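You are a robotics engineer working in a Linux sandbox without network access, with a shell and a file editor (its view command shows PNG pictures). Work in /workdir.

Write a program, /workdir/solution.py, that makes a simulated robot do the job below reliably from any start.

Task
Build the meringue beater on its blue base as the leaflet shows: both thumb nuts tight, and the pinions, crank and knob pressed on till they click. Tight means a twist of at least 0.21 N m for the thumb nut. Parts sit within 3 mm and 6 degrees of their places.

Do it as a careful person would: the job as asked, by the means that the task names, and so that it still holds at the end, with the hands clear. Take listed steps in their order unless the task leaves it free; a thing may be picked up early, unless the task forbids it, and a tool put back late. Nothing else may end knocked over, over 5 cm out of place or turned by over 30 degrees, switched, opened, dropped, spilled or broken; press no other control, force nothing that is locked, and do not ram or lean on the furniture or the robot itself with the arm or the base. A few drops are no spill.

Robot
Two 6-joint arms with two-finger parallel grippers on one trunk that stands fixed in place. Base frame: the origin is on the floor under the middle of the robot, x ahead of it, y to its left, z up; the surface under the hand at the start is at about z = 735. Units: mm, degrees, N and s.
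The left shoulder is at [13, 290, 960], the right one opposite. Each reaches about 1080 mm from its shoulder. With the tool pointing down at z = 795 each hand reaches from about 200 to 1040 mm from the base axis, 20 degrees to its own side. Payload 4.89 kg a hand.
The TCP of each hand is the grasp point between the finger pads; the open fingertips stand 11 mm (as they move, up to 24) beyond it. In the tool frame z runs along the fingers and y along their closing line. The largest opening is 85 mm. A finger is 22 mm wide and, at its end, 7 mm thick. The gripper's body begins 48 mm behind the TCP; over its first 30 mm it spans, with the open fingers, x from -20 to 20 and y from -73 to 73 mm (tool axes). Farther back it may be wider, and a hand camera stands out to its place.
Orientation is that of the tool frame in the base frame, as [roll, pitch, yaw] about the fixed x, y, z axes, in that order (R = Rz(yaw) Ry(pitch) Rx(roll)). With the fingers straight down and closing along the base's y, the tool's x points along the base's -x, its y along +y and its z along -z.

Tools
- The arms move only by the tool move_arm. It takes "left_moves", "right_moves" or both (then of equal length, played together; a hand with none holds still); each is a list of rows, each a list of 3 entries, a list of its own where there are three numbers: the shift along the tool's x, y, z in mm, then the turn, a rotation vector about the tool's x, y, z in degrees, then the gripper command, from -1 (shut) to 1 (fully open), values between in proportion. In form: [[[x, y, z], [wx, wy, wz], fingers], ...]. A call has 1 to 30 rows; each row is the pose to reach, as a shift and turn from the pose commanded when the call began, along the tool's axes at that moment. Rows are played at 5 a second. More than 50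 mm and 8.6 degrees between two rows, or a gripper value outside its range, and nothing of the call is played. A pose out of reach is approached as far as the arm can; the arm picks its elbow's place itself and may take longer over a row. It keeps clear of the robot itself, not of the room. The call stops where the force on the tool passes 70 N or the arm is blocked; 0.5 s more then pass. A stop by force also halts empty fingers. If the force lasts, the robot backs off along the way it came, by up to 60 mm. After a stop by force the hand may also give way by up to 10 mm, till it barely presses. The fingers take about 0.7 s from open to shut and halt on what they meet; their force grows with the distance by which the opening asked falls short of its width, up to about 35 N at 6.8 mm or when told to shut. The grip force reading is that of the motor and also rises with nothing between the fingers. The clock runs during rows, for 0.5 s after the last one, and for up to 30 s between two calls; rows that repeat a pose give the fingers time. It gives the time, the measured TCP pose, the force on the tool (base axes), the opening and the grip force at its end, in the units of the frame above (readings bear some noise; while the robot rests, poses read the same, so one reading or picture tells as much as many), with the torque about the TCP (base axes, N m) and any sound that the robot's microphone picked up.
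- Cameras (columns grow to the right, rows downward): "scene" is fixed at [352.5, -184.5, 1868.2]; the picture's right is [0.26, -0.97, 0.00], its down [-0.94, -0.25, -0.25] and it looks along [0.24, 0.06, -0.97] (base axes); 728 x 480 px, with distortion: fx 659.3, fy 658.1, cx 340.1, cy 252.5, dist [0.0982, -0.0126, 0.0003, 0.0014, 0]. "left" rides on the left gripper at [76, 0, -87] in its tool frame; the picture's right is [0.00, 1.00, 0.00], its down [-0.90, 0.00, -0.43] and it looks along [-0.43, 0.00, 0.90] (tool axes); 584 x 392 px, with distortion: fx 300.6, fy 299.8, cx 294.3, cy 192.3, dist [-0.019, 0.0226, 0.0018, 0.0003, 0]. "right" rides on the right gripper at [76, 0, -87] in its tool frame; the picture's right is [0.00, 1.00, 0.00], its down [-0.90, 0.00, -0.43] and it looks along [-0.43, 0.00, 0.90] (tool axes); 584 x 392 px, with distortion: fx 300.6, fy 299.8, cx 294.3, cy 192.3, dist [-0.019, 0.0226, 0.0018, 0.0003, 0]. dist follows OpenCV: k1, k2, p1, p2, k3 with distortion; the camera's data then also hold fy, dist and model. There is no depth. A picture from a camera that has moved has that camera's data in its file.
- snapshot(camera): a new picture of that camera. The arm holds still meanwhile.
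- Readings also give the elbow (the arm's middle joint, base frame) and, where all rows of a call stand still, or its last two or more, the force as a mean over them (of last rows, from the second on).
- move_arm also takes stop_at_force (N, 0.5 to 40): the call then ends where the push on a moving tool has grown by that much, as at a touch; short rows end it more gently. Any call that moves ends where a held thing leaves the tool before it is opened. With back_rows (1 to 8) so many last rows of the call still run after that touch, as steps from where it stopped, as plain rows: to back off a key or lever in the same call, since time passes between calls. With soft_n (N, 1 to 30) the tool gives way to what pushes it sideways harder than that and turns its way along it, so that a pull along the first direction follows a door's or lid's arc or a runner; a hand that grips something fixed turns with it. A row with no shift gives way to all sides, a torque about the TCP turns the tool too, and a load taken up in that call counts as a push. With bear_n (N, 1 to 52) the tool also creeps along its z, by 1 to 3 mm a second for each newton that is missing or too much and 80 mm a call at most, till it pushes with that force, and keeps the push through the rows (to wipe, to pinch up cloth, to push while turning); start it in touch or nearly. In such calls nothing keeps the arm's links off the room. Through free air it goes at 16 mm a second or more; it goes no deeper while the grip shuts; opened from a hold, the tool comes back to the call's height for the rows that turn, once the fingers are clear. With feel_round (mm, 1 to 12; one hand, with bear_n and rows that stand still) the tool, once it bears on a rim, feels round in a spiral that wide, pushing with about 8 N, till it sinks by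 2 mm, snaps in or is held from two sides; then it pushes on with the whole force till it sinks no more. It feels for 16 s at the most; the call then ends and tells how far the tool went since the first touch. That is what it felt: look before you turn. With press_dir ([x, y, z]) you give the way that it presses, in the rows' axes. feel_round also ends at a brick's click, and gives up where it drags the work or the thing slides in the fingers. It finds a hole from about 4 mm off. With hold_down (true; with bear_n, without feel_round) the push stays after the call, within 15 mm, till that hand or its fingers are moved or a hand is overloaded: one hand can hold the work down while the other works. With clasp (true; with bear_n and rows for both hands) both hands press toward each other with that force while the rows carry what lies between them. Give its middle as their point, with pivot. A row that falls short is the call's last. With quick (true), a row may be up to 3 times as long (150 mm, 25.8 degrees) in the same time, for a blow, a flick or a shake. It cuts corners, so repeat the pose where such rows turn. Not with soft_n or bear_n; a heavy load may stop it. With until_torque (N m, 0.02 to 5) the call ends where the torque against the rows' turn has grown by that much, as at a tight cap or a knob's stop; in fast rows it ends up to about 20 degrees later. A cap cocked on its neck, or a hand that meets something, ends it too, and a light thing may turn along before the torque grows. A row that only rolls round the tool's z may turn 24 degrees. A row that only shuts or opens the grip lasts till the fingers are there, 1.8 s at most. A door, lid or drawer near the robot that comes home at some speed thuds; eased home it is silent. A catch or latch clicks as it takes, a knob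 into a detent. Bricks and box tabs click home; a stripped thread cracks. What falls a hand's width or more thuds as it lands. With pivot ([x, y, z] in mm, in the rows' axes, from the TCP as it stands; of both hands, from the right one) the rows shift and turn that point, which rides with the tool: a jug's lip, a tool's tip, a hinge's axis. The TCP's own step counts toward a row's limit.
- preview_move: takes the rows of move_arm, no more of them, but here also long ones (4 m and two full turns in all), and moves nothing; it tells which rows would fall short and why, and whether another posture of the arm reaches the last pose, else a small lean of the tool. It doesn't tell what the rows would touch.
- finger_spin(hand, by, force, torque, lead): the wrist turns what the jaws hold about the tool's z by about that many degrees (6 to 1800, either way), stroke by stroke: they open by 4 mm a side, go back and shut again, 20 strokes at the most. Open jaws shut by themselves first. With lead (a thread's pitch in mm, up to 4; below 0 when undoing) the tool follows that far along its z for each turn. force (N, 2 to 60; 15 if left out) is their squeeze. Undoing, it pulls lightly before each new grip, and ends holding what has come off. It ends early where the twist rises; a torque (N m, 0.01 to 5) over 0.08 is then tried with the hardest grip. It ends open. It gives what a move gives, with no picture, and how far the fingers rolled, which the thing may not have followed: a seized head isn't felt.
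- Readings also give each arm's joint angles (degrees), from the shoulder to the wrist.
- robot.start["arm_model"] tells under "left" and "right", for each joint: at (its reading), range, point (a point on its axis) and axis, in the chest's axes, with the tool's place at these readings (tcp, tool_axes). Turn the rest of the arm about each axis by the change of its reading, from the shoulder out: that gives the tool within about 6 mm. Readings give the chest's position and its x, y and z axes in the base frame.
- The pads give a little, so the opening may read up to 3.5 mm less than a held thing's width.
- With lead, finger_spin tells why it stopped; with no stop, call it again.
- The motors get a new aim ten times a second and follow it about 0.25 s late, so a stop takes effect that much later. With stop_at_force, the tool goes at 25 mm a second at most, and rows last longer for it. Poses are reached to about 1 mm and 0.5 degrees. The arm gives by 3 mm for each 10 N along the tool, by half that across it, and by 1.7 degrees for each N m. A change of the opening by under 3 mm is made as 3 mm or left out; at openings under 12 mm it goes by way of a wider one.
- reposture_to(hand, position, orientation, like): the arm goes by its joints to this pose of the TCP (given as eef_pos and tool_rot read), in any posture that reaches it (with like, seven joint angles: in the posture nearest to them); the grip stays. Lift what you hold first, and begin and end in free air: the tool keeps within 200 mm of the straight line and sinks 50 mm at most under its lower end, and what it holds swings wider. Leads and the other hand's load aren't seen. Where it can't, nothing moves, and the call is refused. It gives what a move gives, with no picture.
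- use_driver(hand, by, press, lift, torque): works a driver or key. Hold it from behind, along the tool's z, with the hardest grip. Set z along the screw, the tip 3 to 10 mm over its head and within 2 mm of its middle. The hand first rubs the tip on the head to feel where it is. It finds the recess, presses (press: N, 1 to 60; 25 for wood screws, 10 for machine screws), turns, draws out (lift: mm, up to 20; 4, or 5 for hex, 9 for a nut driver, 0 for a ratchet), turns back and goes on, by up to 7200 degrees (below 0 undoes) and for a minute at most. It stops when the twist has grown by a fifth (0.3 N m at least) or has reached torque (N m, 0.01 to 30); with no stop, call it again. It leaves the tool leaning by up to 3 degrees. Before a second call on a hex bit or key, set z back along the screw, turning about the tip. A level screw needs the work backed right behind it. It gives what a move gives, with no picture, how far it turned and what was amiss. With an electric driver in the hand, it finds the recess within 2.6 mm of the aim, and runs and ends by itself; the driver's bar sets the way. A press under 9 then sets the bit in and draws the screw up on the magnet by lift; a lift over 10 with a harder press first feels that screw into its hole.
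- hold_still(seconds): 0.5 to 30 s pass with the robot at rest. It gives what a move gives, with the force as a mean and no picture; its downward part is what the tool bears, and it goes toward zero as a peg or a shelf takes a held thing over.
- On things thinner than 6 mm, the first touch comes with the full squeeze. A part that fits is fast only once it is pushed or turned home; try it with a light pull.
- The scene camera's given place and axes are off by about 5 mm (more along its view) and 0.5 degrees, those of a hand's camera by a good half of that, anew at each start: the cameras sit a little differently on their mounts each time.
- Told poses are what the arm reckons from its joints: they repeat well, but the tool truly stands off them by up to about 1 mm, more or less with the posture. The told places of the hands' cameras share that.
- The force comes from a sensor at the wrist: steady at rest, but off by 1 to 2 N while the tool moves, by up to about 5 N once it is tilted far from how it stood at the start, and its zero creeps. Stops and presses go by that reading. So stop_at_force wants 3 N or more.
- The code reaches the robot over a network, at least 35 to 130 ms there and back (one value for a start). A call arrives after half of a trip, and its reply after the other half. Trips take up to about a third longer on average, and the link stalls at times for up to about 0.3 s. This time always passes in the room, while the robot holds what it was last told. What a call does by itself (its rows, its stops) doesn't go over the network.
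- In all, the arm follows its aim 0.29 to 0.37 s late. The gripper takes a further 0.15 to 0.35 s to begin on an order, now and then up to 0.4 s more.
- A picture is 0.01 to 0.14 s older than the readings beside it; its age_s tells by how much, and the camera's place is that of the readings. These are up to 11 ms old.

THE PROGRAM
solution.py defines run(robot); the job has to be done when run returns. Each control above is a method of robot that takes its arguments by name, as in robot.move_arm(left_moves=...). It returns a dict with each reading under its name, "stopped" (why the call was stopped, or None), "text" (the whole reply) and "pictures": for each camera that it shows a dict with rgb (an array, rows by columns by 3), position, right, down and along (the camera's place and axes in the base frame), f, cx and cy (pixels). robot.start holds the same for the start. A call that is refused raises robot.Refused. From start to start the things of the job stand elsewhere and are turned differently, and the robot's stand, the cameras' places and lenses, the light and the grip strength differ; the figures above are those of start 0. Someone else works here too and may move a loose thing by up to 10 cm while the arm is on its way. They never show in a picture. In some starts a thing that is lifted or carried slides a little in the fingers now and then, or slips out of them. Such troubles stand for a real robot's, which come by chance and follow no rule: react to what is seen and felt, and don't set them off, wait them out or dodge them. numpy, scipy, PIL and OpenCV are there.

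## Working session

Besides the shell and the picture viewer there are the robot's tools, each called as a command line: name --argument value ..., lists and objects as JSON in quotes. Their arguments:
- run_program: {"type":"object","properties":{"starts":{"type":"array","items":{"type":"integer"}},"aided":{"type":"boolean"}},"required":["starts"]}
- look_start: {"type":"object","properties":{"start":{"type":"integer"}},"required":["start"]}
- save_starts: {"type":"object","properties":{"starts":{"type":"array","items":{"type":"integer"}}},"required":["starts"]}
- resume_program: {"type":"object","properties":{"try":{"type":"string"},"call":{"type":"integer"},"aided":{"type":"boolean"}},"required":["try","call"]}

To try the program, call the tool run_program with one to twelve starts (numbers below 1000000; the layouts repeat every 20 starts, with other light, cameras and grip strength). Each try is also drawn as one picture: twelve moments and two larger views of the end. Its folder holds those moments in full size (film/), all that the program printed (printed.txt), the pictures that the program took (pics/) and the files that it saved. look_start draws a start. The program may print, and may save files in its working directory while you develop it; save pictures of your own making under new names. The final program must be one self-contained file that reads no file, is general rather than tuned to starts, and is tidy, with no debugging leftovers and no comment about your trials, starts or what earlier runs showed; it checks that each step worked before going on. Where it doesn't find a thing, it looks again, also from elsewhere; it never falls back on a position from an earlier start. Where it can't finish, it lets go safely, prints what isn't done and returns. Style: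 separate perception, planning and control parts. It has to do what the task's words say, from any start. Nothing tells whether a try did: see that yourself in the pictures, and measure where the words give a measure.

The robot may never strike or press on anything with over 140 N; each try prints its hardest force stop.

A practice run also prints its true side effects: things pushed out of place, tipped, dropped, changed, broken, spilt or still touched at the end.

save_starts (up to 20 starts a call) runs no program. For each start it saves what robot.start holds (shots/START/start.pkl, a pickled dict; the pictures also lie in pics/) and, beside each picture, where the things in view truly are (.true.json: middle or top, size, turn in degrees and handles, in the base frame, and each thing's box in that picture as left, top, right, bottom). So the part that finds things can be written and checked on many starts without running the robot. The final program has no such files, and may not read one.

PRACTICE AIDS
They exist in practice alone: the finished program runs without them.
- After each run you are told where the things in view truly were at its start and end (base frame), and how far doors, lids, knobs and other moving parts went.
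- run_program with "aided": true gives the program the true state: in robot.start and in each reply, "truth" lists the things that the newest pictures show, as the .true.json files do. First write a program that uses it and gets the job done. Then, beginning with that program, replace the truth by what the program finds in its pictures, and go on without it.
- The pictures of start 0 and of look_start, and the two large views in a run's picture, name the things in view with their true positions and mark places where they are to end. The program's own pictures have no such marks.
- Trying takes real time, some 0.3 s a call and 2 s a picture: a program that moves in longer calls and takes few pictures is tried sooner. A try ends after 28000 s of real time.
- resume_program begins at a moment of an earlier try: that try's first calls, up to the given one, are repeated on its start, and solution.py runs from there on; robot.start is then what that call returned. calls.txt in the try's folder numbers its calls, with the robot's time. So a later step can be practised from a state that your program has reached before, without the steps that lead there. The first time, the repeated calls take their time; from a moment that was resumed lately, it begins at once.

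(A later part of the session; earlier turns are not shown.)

```bash
cd /workdir && ls src && wc -l src/*.py && diff -r tmp/src_ctx13 src | head -400
```

```text
00_head.py
10_geometry.py
20_parts.py
30_vision.py
35_survey.py
36_fallen.py
37_scene.py
40_planning.py
45_moves.py
50_control.py
60_job.py
    13 src/00_head.py
   243 src/10_geometry.py
   333 src/20_parts.py
   233 src/30_vision.py
   272 src/35_survey.py
   113 src/36_fallen.py
   234 src/37_scene.py
   276 src/40_planning.py
   247 src/45_moves.py
   141 src/50_control.py
   538 src/60_job.py
  2643 total
diff -r tmp/src_ctx13/20_parts.py src/20_parts.py
96c96,97
<                 for rest in self.rests + self.tumbles for floor in (0, PLATE_Z, DECK_Z)]
---
>                 for rest in self.rests + self.tumbles for floor in (0, PLATE_Z, DECK_Z)
>                 if apply(rest.pose, self.shape.skin)[:, 2].min() + floor > -3]
160a162
>     overhanging = Rest(shift(z=6) @ turn(y=100) @ shift(z=-70), 4, depth=10)
163c165
<                 + grips((0, 0, 88), 5, {87: 12, 107: 11}, risk=1))
---
>                 + grips((0, 0, 88), 5, {87: 12, 107: 11}, risk=1), [overhanging])
195a198,200
>     slanted = [grip for side in (1, -1)
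>                for grip in grips((side * 72, 1.4, 3), 28.2, {55: 2.3}, 90 - side * 8, 12, (0, 180), risk=12, aside=10)
>                if side * grip.held[2, 0] < 0]
198c203,204
<                 + grips((0, 11.7, 3), 47.6, {0: 1.8}, flips=(0, 180), risk=2), turning=by_arm, drag=pressing(6, y=6))
---
>                 + grips((0, 11.7, 3), 47.6, {0: 1.8}, flips=(0, 180), risk=2),
>                 turning=by_arm + slanted, drag=pressing(6, y=6))
diff -r tmp/src_ctx13/37_scene.py src/37_scene.py
19a20,21
>         self.bridge = None          # as last known, even while it is lost
>         self.bridge_overturned = False
44a47,48
>         if body.kind is BRIDGE:
>             self.follow_bridge(body, T)
48c52,58
<         if body.kind is BRIDGE and T[2, 3] > BENCH_Z + 10 and BRIDGE not in self.fallen:
---
> 
>     def follow_bridge(self, body, T):
>         """Keeps track of the rest under the bridge, and of the face that is up. The faces look alike,
>         but so long a part hardly swings round in a fall: where it seems to have, it has rolled over."""
>         if BRIDGE in self.fallen:
>             self.bridge_overturned ^= bool(T[:3, 0] @ self.bridge.pose[:3, 0] < 0)
>         elif T[2, 3] > BENCH_Z + 10:
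50a61
>         self.bridge = body
67c78
<         self.put(body, shift(*body.middle[:2], BENCH_Z) @ rest.pose)
---
>         self.put(body, shift(*body.middle[:2], BENCH_Z) @ turn(z=heading(body.pose)) @ rest.pose)
diff -r tmp/src_ctx13/40_planning.py src/40_planning.py
192a193,198
>     def sinking_rows(self, tool):
>         """Rows that lead straight down from a tool pose, for as long as the arm has room."""
>         tools = np.array([shift(z=-depth) @ tool for depth in range(3, 400, 3)])
>         free = np.minimum(*gaps(self.scene, self.arm, tools, self.opening, [self.load], leeway=5))
>         return [tool, *tools[np.minimum.accumulate(free) > 12]]
> 
diff -r tmp/src_ctx13/45_moves.py src/45_moves.py
5a6
> TURNOVER_ATTEMPTS = 6
169a171,182
> def plan_turnover(scene, arms, body):
>     """The next carry toward leaning the bridge on one end, its other face uppermost; or None.
>     As the hand sinks on, that end slides away and the other one swivels between the pads."""
>     def cost(spot):
>         return min(stance(scene, arm, body, spot, grip)[0] for arm, grip in product(arms, BRIDGE.turning))
> 
>     flats = [shift(*place) @ turn(z=angle) for place, angle in product(free_places(scene, body), range(0, 360, 30))]
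>     leanings = [shift(-22 * side) @ lying(BRIDGE.shape, turn(y=240 * side)) for side in (1, -1)]
>     return cheapest(next_move(scene, arms, body, min((Spot(T @ leaning, settled=T) for T in flats), key=cost))
>                     for leaning in leanings if flats)
> 
> 
175c188,190
<     return (cheapest(next_move(scene, arms, body, seat) for body in parts)
---
>     overturned = step.kind is BRIDGE and scene.bridge_overturned and len(scene.shunned) < TURNOVER_ATTEMPTS
>     return (cheapest(plan_turnover(scene, arms, body) for body in parts if overturned)
>             or cheapest(next_move(scene, arms, body, seat) for body in parts)
diff -r tmp/src_ctx13/60_job.py src/60_job.py
197a198,201
>         elif move.body.kind is BRIDGE and move.spot.settled is not None:
>             self.hover(hand, move.spot, 45)
>             self.leave(hand)
>             self.locate(move.body, hand)
239a244,251
>     def leave(self, hand):
>         """Lowers the load as it hangs, till it touches or the arm has no more room, and lets go of it."""
>         body = hand.load
>         hand.play(self.router(hand).sinking_rows(hand.tool), stop_at_force=4)
>         hand.let_go()
>         self.scene.drop(body)
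>         self.back_off(hand)
> 
444c456,457
<         """Sets the held part down on a free place of the bench."""
---
>         """Sets the held part down on a free place of the bench, squarely if it can."""
>         scene, body = self.scene, hand.load
446,450c459,469
<         spots = [(stance(self.scene, hand.arm, hand.load, spot, hand.grip)[0] + spot.risk, spot)
<                  for spot in bench_spots(self.scene, hand.load)]
<         if not spots:
<             raise Trouble('there is no free place on the bench')
<         self.set_down(hand, min(spots, key=lambda option: option[0])[1])
---
>         move = cheapest(Move(cost + spot.risk, body, hand.arm, hand.grip, tool, spot) for spot in bench_spots(scene, body)
>                         for cost, tool in [stance(scene, hand.arm, body, spot, hand.grip)])
>         if move:
>             return self.set_down(hand, move.spot)
>         router = self.router(hand)
>         for place in free_places(scene, body):
>             goal = shift(*(place - body.middle)[:2], CARRY_HEIGHT - router.underside(hand.tool[None])[0]) @ hand.tool
>             if router.rows(hand.tool, goal):
>                 self.go(hand, goal, 0)
>                 return self.leave(hand)
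>         raise Trouble('there is no free place on the bench')
507,509c526
<                     hand.feel(shift(z=BENCH_Z - hand.tool[2, 3]) @ hand.tool)
<                     hand.let_go()
<                     self.back_off(hand)
---
>                     self.leave(hand)
```

```bash
cd /workdir && cat b3.py && cat turn13.py && cat hooks.py && cat build.py && cat ed.py && cat dv.py
```

```text
from dv import *
arms=[Arm(1),Arm(-1)]; ims=[]
print({k.name:(len(k.landings),3*len(k.rests+k.tumbles)) for k in SEARCH_ORDER})
for ns in ((39,40),(41,42),(49,50),range(43,49)):
    V=[rp('040_start310',n) for n in ns]; sc=rp('040_start310',39).scene; sc.fallen.add(WHISK)
    b=[b for b in sc.all(WHISK) if b.loose][0]; others=sc.others(b); t=time.time()
    ov=sc.overview(V,*((b.middle[:2]-180,b.middle[:2]+180) if len(V)==2 else WHOLE_AREA),others)
    r=sc.detect(ov,WHISK,others); print(ns,f'{time.time()-t:.0f}s',[(round(s,2),Body(WHISK,T).middle.round(),round(tilt(T)),round(support(WHISK,T,V,others),2)) for s,T in r[:3]])
    b.pose=r[0][1]; ims.append(show(V[1],[b],110,400,(665,-80,880),others=others))
    m=plan_step(sc,arms,STEPS[4]); print('  plan',m and (m.cost,m.grip.lean,m.grip.opening,m.spot.seat,tilt(m.spot.pose)))
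grid(ims,4)
def _truth():
    return [(x['centre'],x['yaw'],x['tilt']) for x in _S.get('truth') or [] if x['name']=='gear bridge']
def _right(j):
    sc=j.scene
    for _ in range(5):
        if sc.lacks(BRIDGE): j.survey()
        b=sc.all(BRIDGE)[0]; j.locate(b); log('TURN state',sc.bridge_overturned,_pz(b.pose),_truth())
        if not sc.bridge_overturned: return
        m=plan_turnover(sc,j.arms,b)
        if not m: log('TURN none'); return
        j.carry(m)
def _lg(h):
    if h.load and h.load.kind is BRIDGE and h.grip.lean>30:
        h.shoot(); log('TURN before letting go',_P(),_truth())
_wrap(Hand,'let_go',before=_lg)
_wrap(Router,'laying_rows',lambda r,c,ro,tool,p: log('TURN arc from',tool[:3,3],len(r)))
_wrap(Job,'leave',before=lambda j,h: log('LEAVE',_st(h)))
_wrap(Job,'sight',lambda r,c,j,h,*a: h.load and h.load.kind is BRIDGE and log('TURN sight',_P(),_truth(),(h.load.middle,round(tilt(h.load.pose)))))
def _deep(j):
    sc=j.scene; b=sc.all(BRIDGE)[0]
    if BRIDGE in sc.fallen or b.pose[2,3]<745: return
    m=plan_step(sc,j.arms,STEPS[8]); h=j.hand_of(m); j.grasp(h,m); h.move(j.router(h).lift_off(h.tool),4); j.hover_over_seat(h,STEPS[8])
    raise Trouble('injected')
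def _build(j):
    j.persist(j.take_stock); sc=j.scene
    j.persist(j.bring_within_reach)
    for step in STEPS[:7]:
        for h in j.hands: h.clicked=False
        j.persist(j.fit_part,step); j.done.append(step)
    j.persist(_deep,j); sc.fallen.add(BRIDGE)
    for k in range(4):
        sc.bridge_overturned=True; j.persist(_right,j)
Job.build=_build
ATTEMPTS=6
# ---- dev instrumentation (appended by build.py; never in the final file)
import pickle, time as _time, os, traceback
np.set_printoptions(precision=1,suppress=True,linewidth=200)
_log=open('log.txt','w'); _S={'t':0,'n':0,'job':None}
def log(*a): print(f"{_S['t']:6.1f}",*a,file=_log,flush=True)
def _wrap(owner,name,after=None,before=None):
    f=getattr(owner,name) if owner else globals()[name]
    def g(*a,**k):
        c=before(*a,**k) if before else None
        r=f(*a,**k)
        if after: after(r,c,*a,**k)
        return r
    setattr(owner,name,g) if owner else globals().__setitem__(name,g)
def _pz(T): return f"{T[:3,3]-(0,0,735)} h{heading(T):.1f} t{tilt(T):.1f}"
def _read(r,c,h,reply):
    _S['t']=reply['time']; h.reply=reply
    hp=[l for l in reply.get('text','').split('\n') if 'hardest press' in l]
    if hp and hp!=_S.get('hp'): _S['hp']=hp; log('   ARMPRESS',hp[0],h.name,h.tool[:3,3]); print('ARMPRESS',hp[0])
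    if reply.get('heard'): log('   HEARD',reply['heard'])
    s=reply.get('stopped')
    if s and 'changed by as much' not in s: log('   STOP',s[:160],reply.get('stops so far',''))
    if s and h.load and h.load.kind is BASE: log('   tow stop',h.tool[:3,3],h.force,h.width)
    if 'fingers rolled' in reply: log('   spun',reply['fingers rolled'],reply.get('strokes'),h.tool[:3,3],rotation_vector(h.tool@turn(y=180)))
_wrap(Hand,'read',_read)
def _st(h): return f"{h.name[0]} {h.tool[:3,3]} w{h.width} F{h.force}"+(f" load {_pz(h.load.pose)}" if h.load else '')
_wrap(Hand,'feel',lambda r,c,h,*a,**k: (h.stopped or r>2) and log(f'   touch short {r:.1f}' if h.stopped else f'   FELL SHORT {r:.1f}',_st(h)))
_wrap(Hand,'bear',lambda r,c,h,f,*a,**k: log(f'   bear {f} {k}',_st(h),h.reply['text'].split('\n')[-1][:150] if 'feel_round' in k else ''))
_wrap(Hand,'play',lambda r,c,h,poses,**k: not k and len(poses)>6 and h.off(poses[-1])>3 and log('   OFF',(poses[-1]-h.tool)[:3,3],h.tool[:3,3],len(poses),h.reply['text'][:160].replace('\n','|')))
_wrap(Hand,'take',lambda r,c,h,b,g: log(f'  took {b.kind.name} lean {g.lean}',_st(h)))
_wrap(Hand,'let_go',before=lambda h: log('  let go',_st(h)))
_wrap(Hand,'calibrate',lambda r,c,h,p: log('mount',h.name,h.mount[:3,3],round(h.mount_quality,2)))
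def _shoot(h):
    r=h.robot.snapshot(camera=h.name); d=r['pictures'][h.name]; p=Picture(d,h.tool,h.mount,h.width); p.n=_S['n']; _S['n']+=1
    sc=_S['job'].scene; _S['truth']=r.get('truth')
    pickle.dump({'png':cv2.imencode('.png',d['rgb'])[1],'data':{k:v for k,v in d.items() if k!='rgb'},'tool':h.tool,'mount':h.mount,'width':h.width,'hand':h.name,'t':_S['t'],'truth':r.get('truth'),
      'bodies':[(b.kind.name,b.pose,b.built_in) for b in sc.bodies],'built':{k:sc.bodies.index(b) for k,b in sc.built.items()},'bench':(sc.bench.low,sc.bench.high),'load':sc.bodies.index(h.load) if h.load else None,'held':h.held},open(f'p{p.n:03d}.pkl','wb'))
    _S['last']=p.n; return p
Hand.shoot=_shoot
def _P(): return f"p{_S['last']}"
_wrap(Scene,'detect',lambda r,c,sc,o,k,others: log(f'   {_P()} detect',k.name,' '.join(f'{s:.2f}/{support(k,T,nearest_pictures(o.pictures,Body(k,T),others),others):.2f}@{Body(k,T).middle[0]:.0f},{Body(k,T).middle[1]:.0f}t{tilt(T):.0f}' for s,T in r[:3])))
_wrap(None,'refit_loose',lambda r,c,sc,b,*a: log(f'   {_P()} refit',None if r is None else f'{apply(r,b.middle)-b.middle} {rotation_vector(r)}',_pz(b.pose)))
_wrap(None,'seen_in_hand',lambda r,c,p,k,held,pt: norm((r-held)[:3,3])>.01 and log(f'   {_P()} in hand',apply(r,pt)-apply(held,pt),rotation_vector(r@inverse(held)),f'sup {support(k,p.tool@r,[p]):.2f}'))
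_wrap(None,'track_beater',lambda r,c,sc,p,*a: r or log(f'   {_P()} TRACK FAILED',_pz(sc.base.pose)))
_wrap(None,'find_seat',lambda r,c,sc,st,p: log(f'   {_P()} seat',r,(sc.seat(st)-c)[:3,3],'base',_pz(sc.base.pose),('host '+_pz(inverse(sc.base.pose@shift(z=-735))@sc.built[st.host].pose)) if st.host else ''),before=lambda sc,st,p: sc.seat(st))
_wrap(None,'find_beater',lambda r,c,sc,p: log(f'   {_P()} FIND BEATER',r,_pz(sc.base.pose)))
def _seated(r,c,sc,st,p):
    b=sc.built[st.name]; log(f'  {_P()} seated',st.name,bool(r),(b.pose-sc.seat(st))[:3,3],f'tilt {tilt(b.pose):.1f} yaw {wrap(heading(b.pose)-heading(sc.base.pose)):.1f} sup {support(b.kind,b.pose,p,sc.others(b)):.2f} col {colour_share(b.kind,b.pose,p,sc.others(b)):.2f}',_tr(b))
_wrap(None,'shows_built',_seated)
def _tr(b):
    t=[t for t in _S.get('truth') or [] if b.kind.name in t['name']]
    if not t: return ''
    t=min(t,key=lambda t:norm(b.middle-t['centre'])); return f"| true z {t['centre'][2]:.0f} tilt {t['tilt']}"
_wrap(Job,'set_in_anew',before=lambda j,s: log('ANEW',s.name))
_wrap(None,'front_evidence',lambda r,c,*a: log('front',round(r,2)))
_wrap(None,'plan_tow',lambda r,c,sc,arms,goal: log('TOW',round(out_of_reach(arms,sc.base.pose),1),r and ((r.spot.pose-sc.base.pose)[:3,3],r.grip.point)))
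_wrap(Job,'__init__',lambda r,c,j,robot: _S.update(job=j))
_wrap(Job,'carry',before=lambda j,m,*a: log(f"CARRY {m.body.kind.name} {'LR'[m.arm.side<0]} lean {m.grip.lean} cost {m.cost:.0f} from {m.body.middle[:2]} to",'seat' if m.spot.seat else _pz(m.spot.pose)))
_wrap(Job,'press',before=lambda j,s: log('PRESS',s.name))
_wrap(Job,'screw',before=lambda j,s: log('SCREW',s.name))
_wrap(Job,'recover',before=lambda j: log('recover'))
_wrap(Trouble,'__init__',before=lambda e,m: log('TROUBLE',m))
_run=run
def run(robot):
    t=_time.process_time()
    try: _run(robot)
    except Exception: log(traceback.format_exc()); print(traceback.format_exc()[-700:])
    print(f"sim {_S['t']:.0f}s cpu {_time.process_time()-t:.0f}s pics {_S['n']}"); log('END')
_wrap(Job,'locate',lambda r,c,j,b,*a: b.kind in j.scene.fallen and log('  located',b.kind.name,_pz(b.pose),_tr(b)))
_wrap(Hand,'set_jaws',lambda r,c,h,o: o==0 and not h.load and h.width>1 and log('   shut',h.width))
_wrap(Job,'drag',before=lambda j,m: log('DRAG',(m.spot.pose-m.body.pose)[:3,3]))
_wrap(Hand,'twist',lambda r,c,h,d: log('TWIST',round(d,1),_st(h)))
_wrap(Job,'bed_in',before=lambda j,s: log('BED',s.name))
import glob, sys, re
def source(final=False, upto='99'):
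    parts=[open(f).read().rstrip('\n') for f in sorted(glob.glob('/workdir/src/*.py')) if f.split('/')[-1][:2]<=upto]
    text='\n\n\n'.join(parts)+'\n'
    if final:
        text=re.sub(r'\n*# ?BEGINDEV.*?# ?ENDDEV\n','\n',text,flags=re.S)
        text=''.join(l for l in text.splitlines(True) if not l.rstrip().endswith('#DEV'))
    return text
if __name__=='__main__':
    text=source('--final' in sys.argv)
    extra=[a for a in sys.argv[1:] if a.endswith('.py')]
    for f in extra: text+='\n\n'+open(f).read()
    open('/workdir/solution.py','w').write(text); compile(text,'solution.py','exec'); print(len(text.splitlines()),'lines')
def sub(f,a,b,n=1):
    import glob
    f=glob.glob(f'/workdir/src/{f}*')[0] if f[0].isdigit() else f
    s=open(f).read(); assert s.count(a)>=1,(f,a); assert n==0 or s.count(a)==1,('many',f,a); open(f,'w').write(s.replace(a,b))
def between(f,a,b,new):
    """replace from the start of a up to (not including) b; b=None: to the end"""
    import glob
    f=glob.glob(f'/workdir/src/{f}*')[0] if f[0].isdigit() else f
    s=open(f).read(); i=s.index(a); j=len(s) if b is None else s.index(b,i+1); open(f,'w').write(s[:i]+new+s[j:])
"""dev: load the sources + drawing helpers"""
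import os; os.environ.setdefault('OMP_NUM_THREADS','1'); os.environ.setdefault('OPENBLAS_NUM_THREADS','1')
import pickle, glob, time, json, build
_src=build.source(); open('/workdir/tmp/src_all.py','w').write(_src)
exec(compile(_src,'/workdir/tmp/src_all.py','exec'))
np.set_printoptions(precision=2,suppress=True,linewidth=170)
def tool_of(s,h): return pose(s[h+'_eef_pos'],Rotation.from_euler('xyz',s[h+'_tool_rot'],degrees=True).as_matrix())
def load_views(files):
    R=[pickle.load(open(f,'rb')) for f in files]; out=[]; M={}
    for h in ('left','right'):
        sh=[r['pictures'][h] for r in R if h in r['pictures'] and r['state'][h+'_width']>84]
        if sh: M[h]=find_mount(sh)[0]
    for f,r in zip(files,R):
        h,p=list(r['pictures'].items())[0]; T=tool_of(r['state'],h)
        v=Picture(p,T,M[h],r['state'][h+'_width']); v.name=f.split('/')[-1][:-4]; v.truth=r.get('truth'); v.hand=h; out.append(v)
    return out
def show(v,bodies,half=None,size=400,c=None,gain=1.2,others=(),label=''):
    if half is None:
        s=-size/v.height; M=np.array([[s,0,-s*v.width],[0,s,size]]); dims=(int(-s*v.width),size)
    else:
        c=bodies[0].middle if c is None else np.array(c,float); u=v.project(c); d=(c-v.eye)@v.camera[:3,2]
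        s=-size/(2*half*v.data['f']/d); M=np.array([[s,0,size/2-s*u[0]],[0,s,size/2-s*u[1]]]); dims=(size,size)
    im=np.clip(cv2.warpAffine(v.data['rgb'][:,:,::-1],M,dims,flags=cv2.INTER_CUBIC)*gain,0,255).astype(np.uint8)
    for b in bodies:
        P,_=outline_in(v,b.kind,b.pose,[o for o in list(bodies)+list(others) if o is not b],2000)
        for q in v.project(apply(b.pose,P))*s+M[:,2]: cv2.circle(im,tuple(np.round(q*8).astype(int)),6,(0,255,0),-1,cv2.LINE_AA,3)
    cv2.putText(im,getattr(v,'name','')+' '+label,(3,14),0,0.45,(0,255,255),1)
    return im
def grid(ims,n,out='/workdir/tmp/a.png'):
    ims=list(ims)
    while len(ims)%n: ims.append(np.zeros_like(ims[0]))
    cv2.imwrite(out,np.vstack([np.hstack(ims[i:i+n]) for i in range(0,len(ims),n)]))
def pv(f):
    r=pickle.load(open(f if f.endswith('.pkl') else f+'.pkl','rb')); h,p=list(r['pictures'].items())[0]; T=tool_of(r['state'],h)
    v=Picture(p,T,inverse(T)@r['camera'],r['state'][h+'_width']); v.name=f.split('/')[-1]; v.hand=h; v.tool=T; return v
def last(): return sorted(glob.glob('/workdir/runs/*'))[-1]+'/'
def survey_views(s):
    d=glob.glob(f'/workdir/runs/01[12]_start{20+s}')[0]
    return load_views([f'{d}/{h}{k}.pkl' for h in ('left','right') for k in range(3)])
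def ortho(V,level,area,cell=1.0):
    x,y=np.meshgrid(np.arange(area[2],area[0],-cell),np.arange(area[3],area[1],-cell),indexing='ij'); P=np.dstack([x,y,np.full_like(x,735+level)]); out=[]
    for v in V:
        px=v.project(P); out.append(np.clip(v.sample(v.image,px)*v.contains(px)[...,None]*1.1,0,255).astype(np.uint8)[...,::-1])
    return out
KINDS={k.name:k for k in (BASE,JAR,SEAL,DECK,WHISK,PINION,GEAR,BRIDGE,NUT,CRANK,KNOB,RACK,BLOCK,BRIDGE_REST,LEAFLET)}
def saved_bodies(s): return [Body(KINDS[n],T) for n,T in pickle.load(open(f'/workdir/tmp/scene{s}.pkl','rb'))[2]]
def rp(run,n):
    """picture n of a run, with the belief at that time"""
    d=glob.glob(f'/workdir/runs/*{run}')[-1] if not run.startswith('/') else run
    d=sorted(glob.glob(f'/workdir/runs/*{run}'))[-1]
    r=pickle.load(open(f'{d}/p{n:03d}.pkl','rb')); data=dict(r['data'],rgb=cv2.imdecode(r['png'],1))
    v=Picture(data,r['tool'],r['mount'],r['width']); v.name=f'p{n}'; v.truth=r['truth']; v.hand=r['hand']; v.held=r['held']; v.t=r['t']
    sc=Scene(); sc.bench=Bench(*r['bench']); sc.bodies=[Body(KINDS[k],T,b) for k,T,b in r['bodies']]; sc.built={k:sc.bodies[i] for k,i in r['built'].items()}
    v.scene=sc; v.load=None if r['load'] is None else sc.bodies[r['load']]
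    return v
def ROUTE(sc,arm,a,b,opening,load=None,held=None): return Router(sc,arm,opening,load,held).rows(a,b)
route=ROUTE
def run_pics(run,limit=999):
    """all hand pictures of a run without hooks, with the tool pose recovered from the told camera"""
    d=sorted(glob.glob(f'/workdir/runs/*{run}'))[-1]; told={'left':(75.76,0.13,-86.27),'right':(75.0,0.51,-85.16)}; raw=[]
    for f in sorted(glob.glob(d+'/pics/*.json')):
        n,h=f.split('/')[-1][:-5].split('_')
        if h=="scene" or int(n)==0 or len(raw)>=limit: continue
        j=json.load(open(f)); j['rgb']=cv2.imread(f[:-4]+'png')[:,:,::-1].copy()
        R=Rotation.from_matrix(np.array([j['right'],j['down'],j['along']]).T).as_matrix()
        M=NOMINAL_MOUNT.copy(); M[:3,3]=told[h]
        raw.append((int(n),h,j,pose(j['position'],R)@inverse(M)))
    M={h:find_mount([j for n,g,j,T in raw if g==h][:3])[0] for h in told}; out=[]
    for n,h,j,T in raw:
        v=Picture(j,T,M[h],85.2); v.name=f'{n}{h[0]}'; v.n=n; v.hand=h; out.append(v)
    return out
def offline_survey(V,sc=None,verbose=True):
    sc=sc or Scene()
    if sc.lacks(LEAFLET): sc.bench=find_bench(Overview(V,*WHOLE_AREA))
    for k in filter(sc.lacks,SEARCH_ORDER):
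        r=sc.detect(sc.overview(V,*WHOLE_AREA,sc.bodies),k,sc.bodies)
        if verbose: print(k.name,k.sure,' '.join(f'{s:.2f}@{Body(k,T).middle[0]:.0f},{Body(k,T).middle[1]:.0f}t{tilt(T):.0f}' for s,T in r[:5]))
        for s,T in r:
            if sc.lacks(k) and s>=k.sure and not overlaps(Body(k,T),sc.bodies): sc.put(Body(k,T),T)
    return sc
```

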